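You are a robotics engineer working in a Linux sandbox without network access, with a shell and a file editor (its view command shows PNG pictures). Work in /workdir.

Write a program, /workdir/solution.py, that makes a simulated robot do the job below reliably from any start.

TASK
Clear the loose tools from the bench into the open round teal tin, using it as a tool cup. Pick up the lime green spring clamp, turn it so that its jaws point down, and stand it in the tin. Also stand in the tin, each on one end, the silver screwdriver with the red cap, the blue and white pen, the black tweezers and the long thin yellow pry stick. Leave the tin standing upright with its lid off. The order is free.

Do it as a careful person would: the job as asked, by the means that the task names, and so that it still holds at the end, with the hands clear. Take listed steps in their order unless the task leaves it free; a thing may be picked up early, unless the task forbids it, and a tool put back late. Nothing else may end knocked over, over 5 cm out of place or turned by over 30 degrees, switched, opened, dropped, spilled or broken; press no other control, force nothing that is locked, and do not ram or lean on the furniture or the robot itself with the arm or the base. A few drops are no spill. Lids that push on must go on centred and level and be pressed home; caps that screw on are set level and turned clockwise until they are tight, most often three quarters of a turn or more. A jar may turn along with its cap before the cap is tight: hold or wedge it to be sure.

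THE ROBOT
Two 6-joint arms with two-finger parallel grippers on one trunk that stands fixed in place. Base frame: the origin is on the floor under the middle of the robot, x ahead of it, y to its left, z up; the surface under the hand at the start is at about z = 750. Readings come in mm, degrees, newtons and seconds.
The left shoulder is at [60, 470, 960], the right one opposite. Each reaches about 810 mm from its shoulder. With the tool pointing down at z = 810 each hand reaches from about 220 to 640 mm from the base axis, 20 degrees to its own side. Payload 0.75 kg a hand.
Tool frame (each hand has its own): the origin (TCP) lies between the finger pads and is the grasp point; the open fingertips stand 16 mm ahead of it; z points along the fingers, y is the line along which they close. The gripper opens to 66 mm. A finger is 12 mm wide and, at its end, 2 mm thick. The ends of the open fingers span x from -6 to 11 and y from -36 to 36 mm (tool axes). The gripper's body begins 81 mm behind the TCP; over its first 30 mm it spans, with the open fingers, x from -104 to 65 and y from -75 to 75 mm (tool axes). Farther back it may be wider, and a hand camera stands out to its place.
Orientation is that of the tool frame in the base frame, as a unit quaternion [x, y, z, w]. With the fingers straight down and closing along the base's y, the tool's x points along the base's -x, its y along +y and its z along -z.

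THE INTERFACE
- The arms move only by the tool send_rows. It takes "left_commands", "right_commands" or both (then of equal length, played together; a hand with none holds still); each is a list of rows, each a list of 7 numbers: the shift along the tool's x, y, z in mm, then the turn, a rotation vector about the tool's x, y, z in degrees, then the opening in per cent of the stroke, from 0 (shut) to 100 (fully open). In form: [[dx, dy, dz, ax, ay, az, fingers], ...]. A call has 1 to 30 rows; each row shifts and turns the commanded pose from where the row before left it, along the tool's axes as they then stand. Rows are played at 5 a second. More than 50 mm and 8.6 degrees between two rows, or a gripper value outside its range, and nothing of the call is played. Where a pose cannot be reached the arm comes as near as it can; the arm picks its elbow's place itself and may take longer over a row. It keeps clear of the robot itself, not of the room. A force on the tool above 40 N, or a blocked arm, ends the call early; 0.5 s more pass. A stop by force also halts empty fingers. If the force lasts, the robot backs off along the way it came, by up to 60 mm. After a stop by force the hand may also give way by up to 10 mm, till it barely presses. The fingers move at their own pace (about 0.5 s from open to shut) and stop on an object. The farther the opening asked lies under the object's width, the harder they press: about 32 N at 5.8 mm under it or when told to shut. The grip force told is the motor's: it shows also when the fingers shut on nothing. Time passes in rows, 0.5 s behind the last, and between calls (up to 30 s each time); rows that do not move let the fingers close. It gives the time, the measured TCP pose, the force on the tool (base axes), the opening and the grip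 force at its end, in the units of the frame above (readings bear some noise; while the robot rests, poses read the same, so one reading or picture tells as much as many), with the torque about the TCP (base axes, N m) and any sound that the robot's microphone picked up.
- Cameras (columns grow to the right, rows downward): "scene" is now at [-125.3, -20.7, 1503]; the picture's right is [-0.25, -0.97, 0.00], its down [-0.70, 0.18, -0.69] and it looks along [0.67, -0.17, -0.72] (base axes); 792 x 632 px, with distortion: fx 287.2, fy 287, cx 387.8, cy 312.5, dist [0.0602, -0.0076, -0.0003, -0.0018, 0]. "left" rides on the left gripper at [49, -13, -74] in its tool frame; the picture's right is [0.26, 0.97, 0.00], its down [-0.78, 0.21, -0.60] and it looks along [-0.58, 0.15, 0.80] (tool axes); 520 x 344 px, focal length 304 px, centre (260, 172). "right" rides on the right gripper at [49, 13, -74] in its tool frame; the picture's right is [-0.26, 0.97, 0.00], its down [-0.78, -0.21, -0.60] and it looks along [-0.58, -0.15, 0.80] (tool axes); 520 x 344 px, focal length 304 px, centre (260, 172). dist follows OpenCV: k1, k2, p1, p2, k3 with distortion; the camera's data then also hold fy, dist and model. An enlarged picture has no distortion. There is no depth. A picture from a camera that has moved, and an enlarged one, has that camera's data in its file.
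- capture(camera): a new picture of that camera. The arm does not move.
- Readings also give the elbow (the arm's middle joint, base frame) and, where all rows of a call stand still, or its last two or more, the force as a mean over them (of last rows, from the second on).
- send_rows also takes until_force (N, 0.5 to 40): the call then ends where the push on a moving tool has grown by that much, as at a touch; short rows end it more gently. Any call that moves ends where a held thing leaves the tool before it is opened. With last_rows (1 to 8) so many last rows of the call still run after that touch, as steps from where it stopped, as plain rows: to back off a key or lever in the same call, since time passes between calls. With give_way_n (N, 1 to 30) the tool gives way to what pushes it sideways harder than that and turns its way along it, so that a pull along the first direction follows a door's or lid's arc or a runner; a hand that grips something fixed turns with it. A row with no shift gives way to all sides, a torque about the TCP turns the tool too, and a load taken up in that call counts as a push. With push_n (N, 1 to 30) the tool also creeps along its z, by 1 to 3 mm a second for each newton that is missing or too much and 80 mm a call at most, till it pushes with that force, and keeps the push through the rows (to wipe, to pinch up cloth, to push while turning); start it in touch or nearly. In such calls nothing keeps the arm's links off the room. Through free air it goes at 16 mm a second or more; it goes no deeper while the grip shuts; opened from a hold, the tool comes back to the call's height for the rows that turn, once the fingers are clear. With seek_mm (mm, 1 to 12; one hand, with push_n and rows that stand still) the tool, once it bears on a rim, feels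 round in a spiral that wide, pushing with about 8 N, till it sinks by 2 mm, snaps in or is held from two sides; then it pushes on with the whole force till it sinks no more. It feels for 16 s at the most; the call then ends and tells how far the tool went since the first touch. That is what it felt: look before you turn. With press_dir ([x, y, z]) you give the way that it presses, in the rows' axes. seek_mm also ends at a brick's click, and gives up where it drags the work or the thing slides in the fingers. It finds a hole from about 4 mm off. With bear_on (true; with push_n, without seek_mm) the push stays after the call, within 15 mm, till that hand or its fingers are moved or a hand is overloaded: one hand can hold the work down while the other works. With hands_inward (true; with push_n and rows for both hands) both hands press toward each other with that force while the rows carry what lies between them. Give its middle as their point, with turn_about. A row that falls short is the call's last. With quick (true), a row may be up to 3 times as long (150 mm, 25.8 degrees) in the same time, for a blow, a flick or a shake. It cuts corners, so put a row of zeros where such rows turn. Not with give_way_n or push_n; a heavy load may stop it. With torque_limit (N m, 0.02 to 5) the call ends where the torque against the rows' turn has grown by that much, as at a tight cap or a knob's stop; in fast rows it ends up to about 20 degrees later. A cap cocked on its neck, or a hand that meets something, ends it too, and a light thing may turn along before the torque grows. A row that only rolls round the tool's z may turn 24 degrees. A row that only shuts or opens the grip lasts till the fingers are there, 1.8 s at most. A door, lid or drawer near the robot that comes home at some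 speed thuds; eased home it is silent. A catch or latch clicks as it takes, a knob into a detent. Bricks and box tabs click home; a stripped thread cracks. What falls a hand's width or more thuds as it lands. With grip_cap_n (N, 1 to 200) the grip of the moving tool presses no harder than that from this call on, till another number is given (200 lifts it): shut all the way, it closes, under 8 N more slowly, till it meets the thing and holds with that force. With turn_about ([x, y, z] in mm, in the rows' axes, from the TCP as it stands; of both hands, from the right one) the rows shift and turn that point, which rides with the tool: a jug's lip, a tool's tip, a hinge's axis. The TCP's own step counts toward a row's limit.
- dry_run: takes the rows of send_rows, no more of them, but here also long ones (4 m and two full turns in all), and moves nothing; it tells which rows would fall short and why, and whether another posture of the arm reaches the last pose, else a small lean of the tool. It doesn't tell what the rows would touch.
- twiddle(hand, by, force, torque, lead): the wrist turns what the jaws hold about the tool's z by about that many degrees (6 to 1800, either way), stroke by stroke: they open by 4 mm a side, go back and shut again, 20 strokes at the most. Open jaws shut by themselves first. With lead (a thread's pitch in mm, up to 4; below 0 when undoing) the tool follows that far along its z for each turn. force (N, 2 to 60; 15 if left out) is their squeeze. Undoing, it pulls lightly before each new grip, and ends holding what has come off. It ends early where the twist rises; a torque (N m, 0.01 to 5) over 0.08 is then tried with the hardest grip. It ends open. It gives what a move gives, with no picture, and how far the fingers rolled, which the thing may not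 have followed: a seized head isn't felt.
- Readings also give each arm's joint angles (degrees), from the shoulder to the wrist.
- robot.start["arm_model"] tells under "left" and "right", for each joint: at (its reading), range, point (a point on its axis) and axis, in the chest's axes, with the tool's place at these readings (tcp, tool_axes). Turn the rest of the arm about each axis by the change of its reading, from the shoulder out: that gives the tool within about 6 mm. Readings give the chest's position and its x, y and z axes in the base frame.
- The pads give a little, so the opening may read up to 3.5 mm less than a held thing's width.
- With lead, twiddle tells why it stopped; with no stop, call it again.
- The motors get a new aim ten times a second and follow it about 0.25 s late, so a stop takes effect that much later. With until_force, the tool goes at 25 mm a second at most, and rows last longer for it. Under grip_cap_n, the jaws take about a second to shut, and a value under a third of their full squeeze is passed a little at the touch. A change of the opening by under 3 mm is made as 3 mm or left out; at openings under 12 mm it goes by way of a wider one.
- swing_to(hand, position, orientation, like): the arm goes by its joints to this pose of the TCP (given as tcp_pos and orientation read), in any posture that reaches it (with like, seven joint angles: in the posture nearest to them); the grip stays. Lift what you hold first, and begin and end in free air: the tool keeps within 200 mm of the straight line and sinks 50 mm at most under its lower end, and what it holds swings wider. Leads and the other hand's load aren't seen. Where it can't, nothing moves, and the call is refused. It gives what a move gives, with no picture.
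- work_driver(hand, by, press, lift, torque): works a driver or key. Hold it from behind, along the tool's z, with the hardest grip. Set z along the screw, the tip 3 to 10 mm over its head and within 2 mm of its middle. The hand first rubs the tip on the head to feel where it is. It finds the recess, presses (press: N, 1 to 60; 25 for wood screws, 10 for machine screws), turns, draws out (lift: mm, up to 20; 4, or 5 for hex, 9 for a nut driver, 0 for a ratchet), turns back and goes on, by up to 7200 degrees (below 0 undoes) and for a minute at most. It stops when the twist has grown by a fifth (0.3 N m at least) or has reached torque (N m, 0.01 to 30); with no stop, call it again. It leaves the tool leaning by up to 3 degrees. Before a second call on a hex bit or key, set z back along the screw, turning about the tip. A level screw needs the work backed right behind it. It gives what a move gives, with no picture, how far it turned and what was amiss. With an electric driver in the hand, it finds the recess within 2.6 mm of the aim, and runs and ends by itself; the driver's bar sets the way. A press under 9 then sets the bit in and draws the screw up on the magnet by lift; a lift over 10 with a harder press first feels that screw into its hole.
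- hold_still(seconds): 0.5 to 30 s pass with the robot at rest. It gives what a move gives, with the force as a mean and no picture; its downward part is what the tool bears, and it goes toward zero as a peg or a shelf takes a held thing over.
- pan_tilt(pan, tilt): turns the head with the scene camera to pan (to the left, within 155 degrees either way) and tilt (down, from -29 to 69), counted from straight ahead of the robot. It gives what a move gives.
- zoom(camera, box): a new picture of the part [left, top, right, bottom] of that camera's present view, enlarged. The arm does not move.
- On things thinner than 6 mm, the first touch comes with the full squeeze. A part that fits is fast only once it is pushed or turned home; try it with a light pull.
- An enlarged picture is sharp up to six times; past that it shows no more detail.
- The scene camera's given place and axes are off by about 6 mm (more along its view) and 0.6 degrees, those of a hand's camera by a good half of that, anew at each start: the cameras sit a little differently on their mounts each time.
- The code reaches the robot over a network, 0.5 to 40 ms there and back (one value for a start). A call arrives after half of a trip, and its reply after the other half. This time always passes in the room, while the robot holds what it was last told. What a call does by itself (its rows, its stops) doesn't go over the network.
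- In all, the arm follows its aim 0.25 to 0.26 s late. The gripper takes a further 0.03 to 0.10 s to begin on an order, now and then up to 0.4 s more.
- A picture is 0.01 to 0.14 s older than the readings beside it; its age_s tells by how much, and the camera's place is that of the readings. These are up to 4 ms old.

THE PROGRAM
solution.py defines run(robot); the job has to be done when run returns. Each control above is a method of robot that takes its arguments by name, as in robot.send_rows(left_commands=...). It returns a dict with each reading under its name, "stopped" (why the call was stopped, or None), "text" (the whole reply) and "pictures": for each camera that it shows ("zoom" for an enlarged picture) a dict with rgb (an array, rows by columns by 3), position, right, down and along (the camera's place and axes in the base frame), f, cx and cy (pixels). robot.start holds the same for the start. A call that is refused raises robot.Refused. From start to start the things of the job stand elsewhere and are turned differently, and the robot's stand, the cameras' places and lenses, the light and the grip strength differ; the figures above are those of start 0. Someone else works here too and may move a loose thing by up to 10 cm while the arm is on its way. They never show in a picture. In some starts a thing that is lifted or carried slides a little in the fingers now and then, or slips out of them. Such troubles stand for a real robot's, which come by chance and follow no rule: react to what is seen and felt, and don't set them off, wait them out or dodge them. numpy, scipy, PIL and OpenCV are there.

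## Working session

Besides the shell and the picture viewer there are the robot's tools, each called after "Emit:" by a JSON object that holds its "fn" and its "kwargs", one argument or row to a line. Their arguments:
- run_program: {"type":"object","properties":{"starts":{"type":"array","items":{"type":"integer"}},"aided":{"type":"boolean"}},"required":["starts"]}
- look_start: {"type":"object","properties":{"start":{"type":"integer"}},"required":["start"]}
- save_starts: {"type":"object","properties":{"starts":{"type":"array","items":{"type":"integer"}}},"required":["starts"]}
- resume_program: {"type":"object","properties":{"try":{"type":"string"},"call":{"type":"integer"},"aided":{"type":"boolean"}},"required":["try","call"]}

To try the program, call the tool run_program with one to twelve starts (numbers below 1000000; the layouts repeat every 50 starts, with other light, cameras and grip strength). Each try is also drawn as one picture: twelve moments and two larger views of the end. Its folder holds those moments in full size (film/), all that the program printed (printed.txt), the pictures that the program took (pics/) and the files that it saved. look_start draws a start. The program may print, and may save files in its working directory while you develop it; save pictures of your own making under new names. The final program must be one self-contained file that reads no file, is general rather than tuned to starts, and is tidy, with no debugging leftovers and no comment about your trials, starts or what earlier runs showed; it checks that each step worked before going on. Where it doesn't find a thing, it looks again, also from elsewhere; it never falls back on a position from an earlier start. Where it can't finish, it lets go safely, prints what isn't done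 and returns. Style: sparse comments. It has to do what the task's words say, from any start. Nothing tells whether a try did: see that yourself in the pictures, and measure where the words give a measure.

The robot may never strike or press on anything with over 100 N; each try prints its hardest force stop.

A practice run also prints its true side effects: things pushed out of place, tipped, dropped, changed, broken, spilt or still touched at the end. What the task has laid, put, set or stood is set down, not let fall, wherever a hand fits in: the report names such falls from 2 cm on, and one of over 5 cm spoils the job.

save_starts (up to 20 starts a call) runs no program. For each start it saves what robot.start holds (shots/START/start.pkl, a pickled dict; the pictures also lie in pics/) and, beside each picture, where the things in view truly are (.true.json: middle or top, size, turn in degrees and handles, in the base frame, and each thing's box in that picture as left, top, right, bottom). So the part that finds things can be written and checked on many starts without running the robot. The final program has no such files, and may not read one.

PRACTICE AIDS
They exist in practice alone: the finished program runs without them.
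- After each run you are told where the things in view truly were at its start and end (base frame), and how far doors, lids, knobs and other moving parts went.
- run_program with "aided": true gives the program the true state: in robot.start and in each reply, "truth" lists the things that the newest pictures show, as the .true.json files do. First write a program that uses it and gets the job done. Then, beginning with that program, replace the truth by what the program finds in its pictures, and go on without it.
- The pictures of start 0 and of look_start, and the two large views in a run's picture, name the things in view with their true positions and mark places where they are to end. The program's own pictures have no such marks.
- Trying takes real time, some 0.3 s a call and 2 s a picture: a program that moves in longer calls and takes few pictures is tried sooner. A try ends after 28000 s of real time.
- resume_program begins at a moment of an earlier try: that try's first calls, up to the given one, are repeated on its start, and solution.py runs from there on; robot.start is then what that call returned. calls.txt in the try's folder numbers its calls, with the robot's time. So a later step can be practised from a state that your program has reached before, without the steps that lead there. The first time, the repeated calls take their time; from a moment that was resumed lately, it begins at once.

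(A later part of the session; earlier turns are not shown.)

```bash
cd /workdir && cat src/job.py
```

```text
# ---------------------------------------------------------------- the job

class Setback(Exception):
    """A step did not work out; the job goes on from a fresh look at the bench."""


class Rethink(Exception):
    """What the hand has seen calls for a new plan."""


class Job:
    def __init__(self, robot):
        self.robot, self.bench = robot, Bench()
        self.arms = {hand: Arm(robot, hand) for hand in SIDE}
        self.scene, self.scene_shift, self.shifts = None, np.zeros(3), []
        self.casts = {camera: [] for camera in ("scene", *SIDE)}
        self.misaim = {hand: np.zeros(3) for hand in SIDE}
        self.misses = dict.fromkeys(TOOLS, 0)
        self.unseen, self.lost = set(), set()
        self.taken = None

    def other(self, arm):
        return self.arms["left" if arm.hand == "right" else "right"]

    def travel(self, arm, q, grasp=None):
        """Takes the arm to a posture, with the tool of that grasp or else with open fingers."""
        other = self.other(arm)
        for _ in range(3):
            width, load = (arm.width, grasp.load()) if grasp else (66, None)
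            path = route(self.bench, arm.hand, arm.q, q, width, load, arm_balls(other.hand, other.q))
            arrived = arm.follow(path, None if grasp else 66)
            if grasp:
                self.check_hold(arm)
            if arrived:
                return
            arm.line(arm.p + 40 * UP, fresh=True)
        raise Setback("the arm is hindered")

    def park(self, arm):
        if np.abs(arm.q - PARK).max() > 5:
            self.travel(arm, PARK)
            arm.resync()

    def check_hold(self, arm):
        """A tool lost over the tin is taken to be in it, until it is seen elsewhere."""
        if arm.width < 1.0:
            tool, self.taken = self.taken[0].hanging(arm.p, arm.R), None
            if np.linalg.norm((tool.foot - self.bench.tin)[:2]) < TIN_RADIUS:
                tool.foot[2] = TIN_FLOOR
                self.bench.standing[tool.name] = tool
                self.unseen.add(tool.name)
                self.lost.add(tool.name)
            raise Setback("it is not in the fingers")

    def photo(self, arm):
        view = View(self.robot.capture(camera=arm.hand)["pictures"][arm.hand], self.casts[arm.hand])
        view.hide_fingers(arm)
        return view

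    def look_ahead(self):
        """The head camera's error is taken to be the mean of the shifts at which the hands have found the tools."""
        self.scene_shift = sum(self.shifts, np.zeros(3)) / (len(self.shifts) + 0.2)
        self.scene = View(self.robot.capture(camera="scene")["pictures"]["scene"], self.casts["scene"], self.scene_shift)

    def zoom(self, centre, half):
        uv = self.scene.project(box_corners(np.asarray(centre, float), np.asarray(half, float)))
        low, high = uv.min(0), uv.max(0)
        size = np.clip(max((high - low) / self.scene.size), 1 / 7, 1) * self.scene.size
        corner = np.clip((low + high - size) / 2, 0, self.scene.size - size)
        reply = self.robot.zoom(camera="scene", box=[int(v) for v in (*corner, *(corner + size))])
        return View(reply["pictures"]["zoom"], self.casts["scene"], self.scene_shift)

    def further_views(self):
        """Pictures of the outskirts of the work area, then from the hands, which see behind things."""
        for x, y in ((620, -420), (680, 60), (620, 520), (380, -480), (380, 560)):
            yield self.zoom((x, y, BENCH), (190, 250, 0))
        if self.bench.room is None:
            return
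        for hand, y in (("right", -300), ("right", -100), ("left", 100), ("left", 350)):
            arm = self.arms[hand]
            outward = unit([480, y, 0] - SHOULDER[hand] * [1, 1, 0])
            R = turn("z", bearing(outward) + 180) @ turn("x", 180) @ turn("y", 8)
            self.travel(arm, ik(hand, np.array([480, y, BENCH + 220]) - 60 * outward, R))
            view = self.photo(arm)
            self.park(arm)
            yield view

    def move_tin(self, place):
        for tool in self.bench.standing.values():
            tool.foot = tool.foot + place - self.bench.tin
        self.bench.tin = place

    def find_tin(self, views):
        place, value = max((tin_near([view], spots_of(view, "teal", TIN_RIM, 4000)) for view in views), key=lambda f: f[1])
        found = value > 0.36 or value > 0.2 and self.bench.tin is not None and np.linalg.norm(place - self.bench.tin) < 15
        if found:
            self.move_tin(place)
        return found

    def find_tools(self, views):
        """Seeks all the tools on the bench; looks further while one is in doubt, or seen neither there nor in the tin."""
        bench = self.bench
        best = {name: 0.55 if name in bench.standing and name not in self.unseen else 0.42 for name in TOOLS}
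        for count, view in enumerate(itertools.chain(views, self.further_views()), 1):
            hide_tin(bench, view)
            # Tools lie in the open or in front of it; each one found widens the open area.
            free = ndimage.maximum_filter(bench.room, (25, 13), origin=(-6, 0)) > 20
            for name in best:
                tool, value = lying_anywhere(view, name, lambda p: chart_value(free, p))
                if value > best[name]:
                    best[name], bench.lying[name] = value, tool
                    bench.standing.pop(name, None)
            if count >= len(views):
                best = {name: value for name, value in best.items() if value < 0.55 and (name not in bench.standing or name in self.unseen)}
                draw_charts(bench, self.scene)
                if not best:
                    break

    def survey(self):
        bench = self.bench
        self.look_ahead()
        views = [self.zoom((480, y, BENCH), (205, 260, 0)) for y in (-170, 280)]
        if not (self.find_tin(views) or any(self.find_tin([view]) for view in self.further_views())):
            return False
        for view in views:
            hide_tin(bench, view)
        lid, value = max(map(find_lid, views), key=lambda f: f[1])
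        bench.lid, bench.lying = lid if value > 0.6 else None, {}
        draw_charts(bench, self.scene)
        self.find_tools(views)
        return True

    def pick(self, grasp, tool):
        arm = self.arms[grasp.hand]
        p, R = grasp.pose(tool)
        self.travel(arm, ik(arm.hand, p + 50 * UP, R))
        seen, value = lying_near([self.photo(arm)], tool, 16, 6)
        shift = grasp.pose(seen)[0] - p
        if value < 0.05 or np.linalg.norm(shift) > 45 or seen.axis @ tool.axis < 0.95:
            raise Setback("it is not where it was")
        self.shifts.append(self.scene_shift + shift)
        if len(self.shifts) == 1 and np.linalg.norm(shift) > 12:
            raise Rethink
        for _ in range(3):
            p, R = grasp.pose(seen)
            if not in_range(ik(arm.hand, p, R) - [0, 0, 4, 0, 0, 0]):
                raise Setback("it is out of reach that way")
            arm.line(p + 24 * UP, R, step=10, opening=grasp.opening)
            arm.line(p + 16 * UP, R, step=5)
            seen, value = lying_near([self.photo(arm)], seen, 5, 2.5)
            p = grasp.pose(seen)[0]
            astray = np.linalg.norm((p - arm.p)[:2])
            if value < 0.11 or astray < 4:
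                break
        if value < 0.11 or astray > 9:
            raise Setback("the hand is not over it")
        # Closing in two stages centres the tool, and lets the fingertips settle on the bench beside it.
        arm.feel(p - 18 * UP)
        light_touch = arm.lag() - 3
        arm.grip(arm.opening, 1, rise=3)
        arm.grip(max(14, grasp.opening - 0.5 * abs(grasp.skew) - 14), 2)
        arm.feel(p - 18 * UP)
        arm.grip(arm.opening, 1, rise=np.clip(arm.lag() - light_touch, 3, 8))
        arm.grip(0, 5)
        self.taken = (grasp, arm.p, arm.R)
        arm.line(arm.p + 50 * UP, step=10, fresh=True)
        self.check_hold(arm)

    def lay(self, grasp, p, R):
        arm = self.arms[grasp.hand]
        self.travel(arm, ik(arm.hand, p + 45 * UP, R), grasp)
        arm.line(p + 12 * UP, R, step=10)
        arm.feel(p - 14 * UP)
        arm.grip(0, 2, rise=12)
        arm.grip(max(grasp.opening - 0.5 * abs(grasp.skew), arm.width + 16), 3)
        self.taken = None
        arm.line(arm.p + 50 * UP, step=12, fresh=True)

    def relay(self, grasp, tool, spot):
        self.pick(grasp, tool)
        self.lay(grasp, *grasp.laying_pose(spot))

    def tin_zoom(self, tin):
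        return self.zoom(tin + [10, 0, 135], (45, 60, 135))

    def watch(self, arm):
        """Looks at the tin and its contents with the head and with the free hand; returns both views."""
        bench = self.bench
        spot = bench.tin
        scene = self.tin_zoom(spot)
        if not self.find_tin([scene]):
            if not self.find_tin([self.zoom(spot + [0, 0, 30], (150, 150, 30))]):
                raise Setback("the tin is not in sight")
        if np.linalg.norm(bench.tin - spot) > 20:
            return None
        target = bench.tin + [0, 0, 92]
        for _ in range(3):
            q = watch_posture(bench, arm.hand, target + self.misaim[arm.hand])
            if q is None:
                break
            if np.abs(q - arm.q).max() > 3:
                self.travel(arm, q)
            side = self.photo(arm)
            position, axes = side.position, side.axes
            if align_on_tin(side, bench.tin) < 0.35:
                self.misaim[arm.hand] = RANDOM.normal(size=3) * 20
                continue
            misaim = position + axes @ side.axes.T @ (target - side.position) - target
            change, self.misaim[arm.hand] = misaim - self.misaim[arm.hand], misaim
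            if np.linalg.norm(np.cross(change, unit(target - position))) < 25:
                self.check_contents([scene, side])
                return [scene, side], spot
        raise Setback("the free hand does not see the tin")

    def check_contents(self, views):
        for name, tool in self.bench.standing.items():
            seen, value = standing_near(views, tool, self.bench.tin, 8)
            self.unseen.discard(name)
            if value > SEEN_IN_TIN[name] + 0.12 * (name in self.lost):
                self.bench.standing[name] = seen
            else:
                self.unseen.add(name)

    def look_in_again(self):
        """Looks into the tin with each hand in turn, while a tool has not been seen there."""
        for arm in self.arms.values():
            doubtful = self.unseen & set(self.bench.standing)
            if doubtful:
                self.watch(arm)
                self.unseen &= doubtful
                self.park(arm)

    def waiting_pose(self, grasp):
        """The held tool upright beside the tin, higher than all that is in it."""
        azimuth = AZIMUTHS[azimuth_costs(self.bench, grasp).argmin()]
        R = grasp.upright(azimuth, np.array([10.0, 0, 0]))
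        foot = self.bench.tin * [1, 1, 0] - 75 * heading(SIDE[grasp.hand] * azimuth) + (self.bench.top() + 32) * UP
        return ik(grasp.hand, foot - R @ grasp.foot, R)

    def measure_hold(self, grasp, earlier, spot, off, askew):
        """Corrects the grasp's idea of where the tool hangs, from both cameras."""
        arm = self.arms[grasp.hand]
        self.check_hold(arm)
        views = [view.since(old, spot) for view, old in zip([self.tin_zoom(spot), self.photo(self.other(arm))], earlier)]
        tin, value = tin_near(views, self.bench.tin[None])
        if value < 0.25 or np.linalg.norm(tin - self.bench.tin) > 5:
            return False
        for wider in (1, 2.5):
            tool, value = held_near(views, grasp.hanging(arm.p, arm.R), grasp.reach, self.bench.tin, wider * off, wider * askew)
            if value > (0.12 if tool.name == "screwdriver" else 0.2):
                grasp.foot, grasp.toward = arm.R.T @ (tool.foot - arm.p), -arm.R.T @ tool.rise
                return True
        return False

    def lower_in(self, grasp, earlier, spot, blocked):
        """One try at the floor of the tin; returns whether the tool's foot got there."""
        arm, bench = self.arms[grasp.hand], self.bench
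        high = bench.top() + 30

        def foot():
            return arm.p + arm.R @ grasp.foot

        def hold_at(z, step):
            arm.line(floor + rise * (z - TIN_FLOOR) / rise[2] - R @ grasp.foot, R, step)

        floor, R, rise = way_in(bench, grasp, blocked)
        hold_at(high, 20)
        if not self.measure_hold(grasp, earlier, spot, 12, 5):
            return False
        floor, R, rise = way_in(bench, grasp, blocked)
        hold_at(high - 3, 12)
        hold_at(TIN_RIM + 24, 10)
        if self.measure_hold(grasp, earlier, spot, 3, 2):
            hold_at(foot()[2] - 3, 8)
            # The clamp is so short that the fingers would reach the rim if it were pressed to the floor.
            arm.feel(floor + (9 if grasp.name == "clamp" else -13) * rise, rise, grasp.foot, 3.0)
            self.check_hold(arm)
            if foot()[2] < TIN_FLOOR + min(10 + 2 * len(blocked), 16):
                return True
            blocked.append(foot())
        arm.line(arm.p + rise * (high - foot()[2]) / rise[2], step=10, fresh=True)
        return False

    def stand(self, grasp, tool):
        arm, bench = self.arms[grasp.hand], self.bench
        self.pick(grasp, tool)
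        blocked = []
        for _ in range(10):
            self.travel(arm, self.waiting_pose(grasp), grasp)
            watched = self.watch(self.other(arm))
            if watched and self.lower_in(grasp, *watched, blocked):
                break
        else:
            raise Setback("no way into the tin was found")
        bench.standing[tool.name] = grasp.hanging(arm.p, arm.R)
        del bench.lying[tool.name]
        self.lost.discard(tool.name)
        arm.grip(0, 2, rise=10)
        arm.grip(40 if tool.name == "clamp" else arm.width + 18, 4)
        self.taken = None
        # A rising finger could lift the screwdriver out again by its cap.
        back = 45 * unit(arm.R[:, 2] * [-1, -1, 0]) if tool.name == "screwdriver" else 25 * UP - 30 * arm.R[:, 2]
        arm.line(arm.p + back, step=8, fresh=True)
        arm.line(arm.p - 45 * arm.R[:, 2] + 30 * UP)
        self.watch(self.other(arm))

    def next_step(self, name):
        """Stands the tool in the tin, or else moves it, or one that a fuller tin would hem in, to a better place."""
        bench, tool, misses = self.bench, self.bench.lying[name], self.misses[name]
        for later in bench.lying.values():
            if name != "clamp" and later is not tool and not self.misses[later.name] and hemmed_in(bench, later):
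                cost, grasp, spot = best_relay(bench, later, True)
                if grasp:
                    return later.name, lambda: self.relay(grasp, later, spot)
        for spare in (8, 1, -7):
            final = best_final(bench, tool, misses=misses, spare=spare)
            cost, grasp, spot = (np.inf, None, None) if final and final.cost < 3.5 else best_relay(bench, tool, misses=misses, spare=spare)
            if final and final.cost < cost + 2:
                return name, lambda: self.stand(final, tool)
            if grasp:
                return name, lambda: self.relay(grasp, tool, spot)
        return name, None

    def clear_hands(self):
        """Lays a tool still in hand back where it was taken, and parks both arms."""
        if self.taken:
            self.park(self.other(self.arms[self.taken[0].hand]))
            try:
                self.lay(*self.taken)
            except Setback:
                pass
        for arm in sorted(self.arms.values(), key=lambda a: -SIDE[a.hand] * a.p[1]):
            if arm.p[2] < BENCH + 40:
                arm.line(arm.p + 40 * UP, step=10, fresh=True)
            self.park(arm)

    def run(self):
        for arm in self.arms.values():
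            arm.follow(joint_path(arm.hand, [arm.q, PARK]), 66)
        self.robot.pan_tilt(pan=5, tilt=50)
        for _ in range(30):
            if not self.survey():
                print("The tin is not to be seen standing on the bench.")
                break
            to_do = [name for name in TOOLS if name in self.bench.lying and self.misses[name] < 6]
            if not to_do:
                self.look_in_again()
                break
            name, step = self.next_step(min(to_do, key=lambda n: self.misses[n] // 3))
            try:
                if step is None:
                    raise Setback("no hand can get at it")
                step()
            except Rethink:
                self.misses = dict.fromkeys(TOOLS, 0)
            except Setback as setback:
                self.misses[name] += 1
                print(f"{name}: {setback}")
            self.clear_hands()

    def report(self):
        for name in TOOLS:
            if name not in self.bench.standing:
                print(f"Not done: standing the {name} in the tin.")
            elif name in self.unseen:
                print(f"In doubt: the last look did not confirm that the {name} stands in the tin.")


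def run(robot):
    job = Job(robot)
    try:
        job.run()
    except (Setback, robot.Refused) as trouble:
        print(f"Stopped: {trouble}")
    job.report()
```

```bash
cd /workdir && cat src/plan.py
```

```text
# ---------------------------------------------------------------- planning

# The head of a tool is its jaws or its point. "grips" gives, for head down (1) and tail down (-1), how far
# above the lower end it is held. They go in by length and are held high, so that the hand stays above the rest.
# The screwdriver is held by its cap, which could otherwise hook over an opened finger.
TOOLS = {
    "clamp": dict(length=77, half_width=17, height=10, opening=52, grips={1: 70}, tilts=(17, 33)),
    "tweezers": dict(length=112, half_width=5, height=8, opening=30, grips={1: 92, -1: 86}, tilts=(12, 33)),
    "stick": dict(length=124, half_width=3, height=5, opening=26, grips={1: 107, -1: 104}, tilts=(12, 33)),
    "screwdriver": dict(length=128, half_width=5, height=9, opening=32, grips={1: 121}, tilts=(12, 33)),
    "pen": dict(length=136, half_width=5, height=10, opening=32, grips={1: 116, -1: 114}, tilts=(12, 33)),
}
CLAMP_ARM = ((0, 31, 77), (2.5, 4.5, 15))
HANDLE_SPREAD, HANDLE_SPLAY = 13.0, 13.0
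AZIMUTHS = (45, 52, 60, 68, 76, 84)
CHART_CORNER, CHART_CELL, CHART_SIZE = np.array([190.0, -600.0, BENCH]), 6.0, (112, 216, 36)
EQUIPMENT_HEIGHT = 126
OUT_OF_REACH = 100.0


class Lying:
    """A tool flat on the bench: its middle and the direction from its tail to its head."""

    def __init__(self, name, middle, axis):
        self.name, self.spec = name, TOOLS[name]
        self.middle = np.array([middle[0], middle[1], BENCH + self.spec["height"] / 2])
        self.axis = unit([axis[0], axis[1], 0.0])

    def gap(self, points):
        """Distance of points from the tool's outline, seen from above."""
        d = (points - self.middle)[..., :2]
        along = np.clip(d @ self.axis[:2], -self.spec["length"] / 2, self.spec["length"] / 2)
        return np.linalg.norm(d - along[..., None] * self.axis[:2], axis=-1) - self.spec["half_width"]

    def points(self):
        return self.middle + np.linspace(-0.5, 0.5, 9)[:, None] * self.spec["length"] * self.axis


class Upright:
    """A tool on its end: its foot, the direction up along it and, for the clamp, the direction across it."""

    def __init__(self, name, end, foot, rise, across=None):
        self.name, self.spec, self.end = name, TOOLS[name], end
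        self.foot, self.rise, self.across = foot, unit(rise), across
        self.thickness = min(self.spec["half_width"], 5)

    def points(self):
        along = np.arange(2, self.spec["length"] + 1, 4.0)[:, None]
        line = self.foot + along * self.rise
        if self.name != "clamp":
            return line
        spread = np.interp(along, *CLAMP_ARM) * self.across
        return np.concatenate([line - spread, line, line + spread])


def pillar_gap(points, centre, radius, top):
    side = np.linalg.norm(points[..., :2] - centre[:2], axis=-1) - radius
    above = points[..., 2] - top
    return np.where((side > 0) & (above > 0), np.hypot(side, above), np.maximum(side, above))


def chart_value(chart, points):
    cells = np.clip(np.rint((points - CHART_CORNER) / CHART_CELL).astype(int), 0, np.array(CHART_SIZE) - 1)
    return chart[tuple(np.moveaxis(cells, -1, 0)[:chart.ndim])]


class Bench:
    """What is known of the work area. Room is a chart of the distance from the edge of the free top,
    and headroom one of the distance from the equipment."""

    def __init__(self):
        self.tin = self.lid = self.bare = self.room = self.headroom = None
        self.lying, self.standing = {}, {}

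    def contents(self, above=-np.inf):
        """Points along the tools in the tin, and the tools' half thickness there."""
        rows = [np.append(p, t.thickness) for t in self.standing.values() for p in t.points() if p[2] > above]
        rows = np.array(rows).reshape(-1, 4)
        return rows[:, :3], rows[:, 3]

    def top(self):
        return self.contents()[0][:, 2].max(initial=TIN_RIM)

    def gap(self, points, crowded=False):
        """Distance of points from the robot's stand, the equipment and the tin.
        Crowded adds the room that the tools will take up when the tin is full."""
        x, z = points[..., 0], points[..., 2]
        gap = np.minimum(np.maximum(x - 200, z - 850), chart_value(self.headroom, points))
        gap = np.minimum(gap, pillar_gap(points, self.tin, TIN_RADIUS + 2, TIN_RIM))
        if crowded:
            fan = np.interp(z, (TIN_RIM, TIN_RIM + 45), (TIN_RADIUS, 56))
            gap = np.minimum(gap, pillar_gap(points, self.tin, fan, TIN_FLOOR + 125))
        return gap

    def flat_gap(self, points, but):
        """Distance, seen from above, from the lid and from the lying tools but one."""
        gaps = [t.gap(points) for name, t in self.lying.items() if name != but]
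        if self.lid is not None:
            gaps.append(np.linalg.norm(points[..., :2] - self.lid[:2], axis=-1) - LID_RADIUS)
        return np.min(gaps, axis=0) if gaps else np.full(points.shape[:-1], np.inf)


def placed(points, p, R):
    return p[..., None, :] + points @ np.swapaxes(R, -1, -2)


def contents_gap(bench, p, R, opening):
    points, radius = bench.contents(above=TIN_RIM)
    if not len(points):
        return np.full(p.shape[:-1], np.inf)
    return (box_gap(np.concatenate(hand_boxes(opening)), (points[::2] - p[..., None, :]) @ R) - radius[::2]).min(-1)


def hand_gap(bench, p, R, opening, crowded=False):
    fingers, body = (placed(box_points(boxes), p, R) for boxes in hand_boxes(opening))
    gap = np.minimum(bench.gap(fingers, crowded).min(-1), bench.gap(body, crowded).min(-1))
    gap = np.minimum(gap, contents_gap(bench, p, R, opening) - 6)
    return np.minimum(gap, body[..., 2].min(-1) - BENCH - 4)


class Grasp:
    """Tilt leans the fingers toward the end that will be the foot, roll leans them sideways, and skew is an angle
    to the tool that the closing fingers take up by turning it. Aside moves them over to one of the clamp's handles.
    Foot and toward are the held tool's foot and its direction toward the foot, in the tool frame."""

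    def __init__(self, hand, name, end, reach, aside, tilt, roll=0, skew=0, opening=0, cost=0):
        self.hand, self.name, self.end, self.reach, self.aside = hand, name, end, reach, aside
        self.tilt, self.roll, self.skew, self.opening, self.cost = tilt, roll, skew, opening, cost
        self.toward, up = turn("y", -tilt) @ [1, 0, 0], turn("y", -tilt) @ [0, 0, -1]
        lift = TOOLS[name]["height"] / 2 - tip_height(tilt, 0, 0)
        self.foot = FINGERTIP + lift * up + reach * self.toward

    def pose(self, tool):
        return grasp_pose(tool, self.end, self.reach, self.aside, self.tilt, self.roll, self.skew, self.opening)

    def laying_pose(self, tool):
        return grasp_pose(tool, self.end, self.reach, self.aside, self.tilt, 0, 0, 0)

    def load(self):
        return self.foot - np.linspace(0, 1, 7)[:, None] * TOOLS[self.name]["length"] * self.toward

    def hanging(self, p, R):
        return Upright(self.name, self.end, p + R @ self.foot, -R @ self.toward, R[:, 1])

    def upright(self, azimuth, lean):
        """Orientation that points the held tool down, its top leaning by the level vector lean."""
        level = aligning(self.toward, [1, 0, 0])
        return spin(np.cross(UP, lean)) @ turn("z", SIDE[self.hand] * azimuth) @ turn("y", 90) @ level


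def tip_height(tilt, roll, opening):
    """Height of the middle between the fingertips when the lowest corner touches the bench."""
    return 6 * np.abs(np.sin(np.radians(tilt))) + (opening / 2 + 2) * np.abs(np.sin(np.radians(roll)))


def grasp_pose(tool, end, reach, aside, tilt, roll, skew, opening):
    toward = np.expand_dims(end, -1) * tool.axis
    spot = tool.middle + np.expand_dims(tool.spec["length"] / 2 - reach, -1) * toward
    spot += np.expand_dims(aside, -1) * np.cross(UP, tool.axis)
    spot[..., 2] = BENCH + tip_height(tilt, roll, opening)
    R = turn("z", bearing(toward) + skew - HANDLE_SPLAY * np.sign(aside)) @ turn("x", 180 + np.asarray(roll)) @ turn("y", tilt)
    return spot - R @ FINGERTIP, R


def strain(q):
    """Cost of a posture near the ends of the arm's reach."""
    return np.maximum(0, 45 - q[..., 2]) * 0.15 + np.maximum(0, 32 - q[..., 4]) * 0.25


def grasp_choices(name, final):
    """Rows of end, reach, aside, tilt, roll, skew, opening and cost. Final grasps suit the tin, the others only move the tool."""
    spec = TOOLS[name]
    length, opening = spec["length"], spec["opening"]
    if final:
        holds = [(end, reach, 0, opening, 0.4 * (end < 0)) for end, reach in spec["grips"].items()]
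        tilts, usual, rolls = np.linspace(*spec["tilts"], 4), spec["tilts"][0] + 6, range(-12, 13, 6)
        skews = (-12, 0, 12) if name in ("clamp", "screwdriver") else range(-24, 25, 12)
    else:
        spots = [(part * length, 0, opening, 12 * abs(part - 0.5)**2) for part in (0.2, 0.35, 0.5, 0.65, 0.8)]
        if name == "clamp":
            spots = [(34, 0, 40, 0), (69, HANDLE_SPREAD, 19, 2.5), (69, -HANDLE_SPREAD, 19, 2.5)]
        holds = [(end, s if end > 0 else length - s, *rest) for end in (1, -1) for s, *rest in spots]
        tilts, usual, rolls, skews = (-44, -36, -24, -12, 0, 12, 24, 33, 38), 0, range(-24, 25, 4), range(-42, 43, 14)
    return np.array([(end, reach, aside, tilt, roll, skew, min(width + 0.5 * abs(skew), 64), cost + 0.03 * abs(tilt - usual))
                     for end, reach, aside, width, cost in holds for tilt in tilts for roll in rolls for skew in skews
                     if not aside or abs(skew) < 15], float)


def best_grasps(bench, tool, hand, final, count, crowded=False, misses=0, spare=8):
    """The best grasp of each hold and tilt, in order of cost. After misses, awkward ones cost more and the choice varies."""
    choices = grasp_choices(tool.name, final)
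    end, reach, aside, tilt, roll, skew, openings, cost = choices.T
    p, R = grasp_pose(tool, end, reach, aside, tilt, roll, skew, openings)
    q, above = ik(hand, p, R), ik(hand, p + 50 * UP, R)
    # Rolled, the upper finger may pass over the tool. Tilted backward, the camera sees it at a grazing angle.
    perch = openings * np.sin(np.radians(roll)) / tool.spec["height"]
    awkward = 5 * perch**2 + 0.003 * roll**2 + (0.006 if tool.name == "clamp" else 0.003) * skew**2 + 0.005 * np.minimum(0, tilt + 6)**2
    kinds = np.unique(choices[:, :4], axis=0, return_inverse=True)[1].ravel()
    cost = cost + (1 + misses) * awkward + 5 * misses * RANDOM.random(len(kinds))[kinds] + strain(q)
    ok = np.flatnonzero(in_range(q, 3) & in_range(above, 2) & (awkward < 14))
    found, limit = {}, np.inf
    for i in ok[np.argsort(cost[ok])]:
        rival = min(limit, found[kinds[i]].cost) if kinds[i] in found else limit
        if cost[i] >= rival:
            continue
        gap = hand_gap(bench, p[i] + np.outer([0, 25, 50], UP), R[i], openings[i], crowded).min()
        tips = placed(box_points(hand_boxes(openings[i])[0]), p[i], R[i])
        room = bench.flat_gap(tips[tips[:, 2] < BENCH + 14], tool.name).min()
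        total = cost[i] + 0.2 * max(0, 24 - gap) + 0.3 * max(0, 12 - room)
        if gap > spare and room > spare - 5 and total < rival:
            found[kinds[i]] = Grasp(hand, tool.name, *choices[i, :7], total)
            limit = sorted([g.cost for g in found.values()] + [np.inf] * count)[count - 1]
    return sorted(found.values(), key=lambda g: g.cost)[:count]


def path_strain(q, margin=0.0):
    """Cost of the worst of the postures along the first axis."""
    beyond = overreach(q, margin)
    return (strain(q) + beyond + OUT_OF_REACH * (beyond > 0)).max(0)


def azimuth_costs(bench, grasp):
    """For each side from which the hand may come at the tin, how hard that is for the arm."""
    spots = bench.tin + np.array([[-15, 0, 3], [12, 0, 3], [0, 0, 70], [-10, 0, 150], [25, 0, 150]])
    R = np.array([grasp.upright(azimuth, np.array([12.0, 0, 0])) for azimuth in AZIMUTHS])
    return path_strain(ik(grasp.hand, spots[:, None] - R @ grasp.foot, R), 4) + 0.04 * np.abs(np.array(AZIMUTHS) - 64)


def free_lines(bench, name, blocked):
    """The clearest straight lines into the tin: their feet, leans, directions and costs."""
    floor = np.append(bench.tin[:2], TIN_FLOOR)
    radius = min(TOOLS[name]["half_width"], 4.5)
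    leans = np.array([size * heading(way) for size in (5, 10, 15, 20) for way in range(-90, 91, 15)])
    steps = np.arange(-20, 21, 2.5)
    feet = np.array([(x, y, 0) for x in steps for y in steps if np.hypot(x, y) < TIN_BORE - radius - 3])
    foot, lean = np.repeat(feet, len(leans), 0), np.tile(leans, (len(feet), 1))
    rise = spin(np.cross(UP, lean)) @ UP
    mouth = (foot + rise * (TIN_RIM - TIN_FLOOR) / rise[:, 2:])[:, :2]
    wall = TIN_BORE - radius - np.maximum(np.linalg.norm(foot, axis=1) - 2, np.linalg.norm(mouth, axis=1))
    cost = 1.2 * np.maximum(0, 7 - wall) + 5 * np.maximum(0, 4 - wall) + 0.06 * np.linalg.norm(foot - [-4, 0, 0], axis=1)
    cost += 0.012 * np.abs(bearing(lean)) + 0.1 * np.maximum(0, 10 - np.linalg.norm(lean, axis=1))
    for tool in bench.standing.values():
        points = tool.points()
        apart = np.linalg.norm(np.cross(points - (floor + foot)[:, None], rise[:, None]), axis=-1) - tool.thickness - radius
        apart = (apart + np.maximum(0, TIN_FLOOR + 10 - points[:, 2])).min(1)
        cost += (1.5 if tool.name == "clamp" else 0.6) * np.maximum(0, 7 - apart)
    for spot in blocked:
        cost += 0.8 * np.maximum(0, 10 - np.linalg.norm(np.cross(spot - floor - foot, rise), axis=-1))
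    best = np.argsort(cost)[:300]
    return floor + foot[best], lean[best], rise[best], cost[best]


def clamp_lines(bench, away, blocked):
    """Lines straight down for the clamp, which is to lean flat on the far wall."""
    foot = np.append(bench.tin[:2], TIN_FLOOR) + np.array([3, -1, -5, 7])[:, None] * away
    cost = np.arange(4.0) + sum(np.maximum(0, 8 - np.linalg.norm((spot - foot)[:, :2], axis=1)) for spot in blocked)
    return foot, np.tile(12 * away, (4, 1)), np.tile(UP, (4, 1)), cost


def way_in(bench, grasp, blocked):
    """A way into the tin for the held tool: its foot's place on the floor, the hand's orientation and the way up."""
    lines = None if grasp.name == "clamp" else free_lines(bench, grasp.name, blocked)
    lifts = np.linspace(0, bench.top() + 30 - TIN_FLOOR, 4)
    options = []
    for azimuth in AZIMUTHS:
        foot, lean, rise, cost = lines or clamp_lines(bench, heading(SIDE[grasp.hand] * azimuth), blocked)
        R = grasp.upright(azimuth, lean)
        p = foot - R @ grasp.foot
        gap = np.min([contents_gap(bench, p + lift * rise, R, 12) for lift in (3, 15, 30)], 0)
        gap = np.minimum(gap, chart_value(bench.headroom, placed(box_points(hand_boxes(40)[1]), p, R)).min(-1) - 8)
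        total = cost + 0.4 * np.maximum(0, 8 - gap) + 0.04 * abs(azimuth - 64)
        total += path_strain(ik(grasp.hand, p + lifts[:, None, None] * rise, R))
        i = total.argmin()
        options.append((total[i], foot[i], R[i], rise[i]))
    return min(options, key=lambda option: option[0])[1:]


def best_final(bench, tool, **options):
    grasps = [grasp for hand in SIDE for grasp in best_grasps(bench, tool, hand, True, 3, **options)]
    for grasp in grasps:
        grasp.cost += azimuth_costs(bench, grasp).min()
    return min((g for g in grasps if g.cost < OUT_OF_REACH), key=lambda g: g.cost, default=None)


def hemmed_in(bench, tool):
    """Whether the tool would be hard to get at with the tin full."""
    if np.linalg.norm(tool.middle - bench.tin) > 220:
        return False
    grasps = [g for hand in SIDE for g in best_grasps(bench, tool, hand, False, 1, crowded=True)]
    return min((g.cost for g in grasps), default=np.inf) > 7


def best_relay(bench, tool, crowded=False, **options):
    """The cost, a grasp, and a free place to lay the tool from which it can be taken to the tin."""
    spec = tool.spec
    grid = np.stack(np.meshgrid(np.arange(280, 640, 20.0), np.arange(-320, 420, 25.0), np.arange(0, 360, 15.0)), -1).reshape(-1, 3)
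    middles, axes = np.c_[grid[:, :2], np.full(len(grid), tool.middle[2])], heading(grid[:, 2])
    points = middles[:, None] + np.linspace(-0.5, 0.5, 7)[:, None] * spec["length"] * axes[:, None]
    room = np.minimum(bench.flat_gap(points, tool.name), pillar_gap(points, bench.tin, TIN_RADIUS + 15, TIN_RIM))
    room = np.minimum(room, chart_value(bench.room, points)).min(-1) - spec["half_width"]
    free = room > 14
    spots = Lying(tool.name, tool.middle, tool.axis)
    spots.middle, spots.axis = middles[free], axes[free]
    layout = 0.08 * np.maximum(0, 40 - room[free]) + 0.003 * np.linalg.norm(spots.middle - tool.middle, axis=1)

    def cost_of(grasp, crowded):
        p, R = grasp.laying_pose(spots)
        q = ik(grasp.hand, p, R)
        cost = np.where(in_range(q, 7) & in_range(ik(grasp.hand, p + 50 * UP, R), 5), strain(q - [0, 0, 8, 0, 0, 0]), np.inf)
        ok = np.isfinite(cost)
        gap = np.minimum(*(hand_gap(bench, p[ok] + lift * UP, R[ok], spec["opening"], crowded) for lift in (0, 45)))
        cost[ok] += np.where(gap > 16, 0.15 * np.maximum(0, 36 - gap), np.inf)
        return cost

    onward = np.full(len(layout), np.inf)
    for hand in SIDE:
        for end, reach in spec["grips"].items():
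            grasp = Grasp(hand, tool.name, end, reach, 0, spec["tilts"][0] + 4)
            at_tin = azimuth_costs(bench, grasp).min()
            if at_tin < OUT_OF_REACH:
                onward = np.minimum(onward, at_tin + 0.4 * (end < 0) + cost_of(grasp, crowded))
    # A place that both hands can reach will also do, at the price of a second move.
    onward = np.minimum(onward, onward.min(initial=np.inf) + 3 + 0.02 * np.linalg.norm(spots.middle[:, :2] - [380, 0], axis=1))
    best = (np.inf, None, None)
    for grasp in [grasp for hand in SIDE for grasp in best_grasps(bench, tool, hand, False, 8, **options)]:
        total = grasp.cost + layout + onward + cost_of(grasp, False)
        if len(total) and total.min() < best[0]:
            i = total.argmin()
            best = (total[i], grasp, Lying(tool.name, spots.middle[i], spots.axis[i]))
    return best


def arm_balls(hand, q):
    """Centres and radii of balls that cover the forearm and the hand."""
    elbow, wrist, p, R = arm_frames(hand, q)
    forearm = elbow[..., None, :] + np.linspace(0, 1, 7)[:, None] * (wrist - elbow)[..., None, :]
    parts = np.array([[0, 0, 0, 38], [0, 0, -45, 55], [0, 0, -96, 78], [-75, 0, -115, 42], [0, 0, -150, 50]], float)
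    return np.concatenate([forearm, placed(parts[:, :3], p, R)], -2), np.concatenate([np.full(7, 45.0), parts[:, 3]])


def path_gap(bench, hand, path, opening, load, other):
    """How clear each posture is; other gives the balls of the other arm."""
    p, R = fk(hand, path)
    centres, radii = arm_balls(hand, path)
    tips = placed(box_points(hand_boxes(opening)[0][:1]), p, R)
    gap = np.minimum(hand_gap(bench, p, R, opening), bench.gap(centres[:, 2:7]).min(-1) - 35)
    gap = np.minimum(gap, tips[..., 2].min(-1) - BENCH - 8)
    gap = np.minimum(gap, (np.linalg.norm(centres[:, :, None] - other[0], axis=-1) - radii[:, None] - other[1]).min((1, 2)))
    if load is not None:
        held = placed(load, p, R)
        gap = np.minimum(gap, np.minimum(bench.gap(held), held[..., 2] - BENCH - 12).min(-1))
        points, _ = bench.contents(above=TIN_RIM)
        if len(points):
            gap = np.minimum(gap, np.linalg.norm(held[:, :, None] - points, axis=-1).min((1, 2)) - 12)
    return gap


def joint_path(hand, stops):
    """Joint angles through the given stops, in steps that fit a row."""
    path = []
    for a, b in zip(stops, stops[1:]):
        p, R = fk(hand, a + np.linspace(0, 1, 41)[:, None] * (b - a))
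        turns = np.linalg.norm(spin_of(np.swapaxes(R[:-1], 1, 2) @ R[1:]), axis=1)
        size = np.maximum(np.linalg.norm(np.diff(p, axis=0), axis=1) / 30, turns / 6.5).max()
        n = int(np.ceil(max(40 * size, np.abs(b - a).max() / 7, 1)))
        path += list(a + np.linspace(0, 1, n + 1)[1:, None] * (b - a))


def raised(hand, q, rise):
    """The posture q with the hand higher, and drawn in as far as that needs."""
    p, R = fk(hand, q)
    inward = unit((SHOULDER[hand] - p) * [1, 1, 0])
    for back in (0, 20, 50, 90):
        higher = ik(hand, p + rise * UP + back * inward, R)
        if in_range(higher) and np.abs(higher - q).max() < 80:
            return higher
    return q - [0, rise / 9, 0, 0, 0, 0]


def route(bench, hand, start, goal, opening, load, other):
    """The lowest way from start to goal that keeps clear; failing that, the clearest."""
    ends = path_gap(bench, hand, np.array([start, goal]), opening, load, other)
    enough = min(30, ends.min() - 2)
    best = (-np.inf, None)
    rises = (0, 40, 80, 130, 190)
    for first, last in sorted(((a, b) for a in rises for b in rises), key=lambda r: max(r) + 0.3 * min(r)):
        stops = [start] + [raised(hand, q, rise) for q, rise in ((start, first), (goal, last)) if rise] + [goal]
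        path = joint_path(hand, stops)
        gap = path_gap(bench, hand, path, opening, load, other)
        # Away from its ends a way must be well clear, however tight the ends are.
        p = fk(hand, path)[0]
        away = np.minimum(np.linalg.norm(p - p[0], axis=1), np.linalg.norm(p - p[-1], axis=1))
        spare = (gap - np.minimum(30, enough + 0.2 * away)).min()
        if spare >= 0:
            return path
        if spare > best[0]:
            best = (spare, path)
    return best[1]


def watch_posture(bench, hand, target):
    """A posture in which the free hand's camera sees the target from the side, between its open fingers."""
    offset = np.array([49.0, 13 * SIDE[hand], -74.0])
    sight = unit(FINGERTIP + [-6, 0, 0] - offset)
    best = (np.inf, None)
    for azimuth in (35, 45, 55, 65, 75, 85):
        for dip in (22, 30, 38):
            for distance in (260, 290, 330, 380):
                look = turn("z", SIDE[hand] * azimuth) @ turn("y", dip) @ [1, 0, 0]
                R = turn("z", SIDE[hand] * azimuth) @ turn("y", 90 + dip + 30)
                R = aligning(R @ sight, look) @ R
                p = target - distance * look - R @ offset
                q = ik(hand, p, R)
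                cost = strain(q) + 0.05 * abs(azimuth - 80) + 0.02 * distance + 0.08 * abs(dip - 38)
                if cost < best[0] and in_range(q, 3) and hand_gap(bench, p, R, 66, True) > 25:
                    best = (cost, q)
    return best[1]
```

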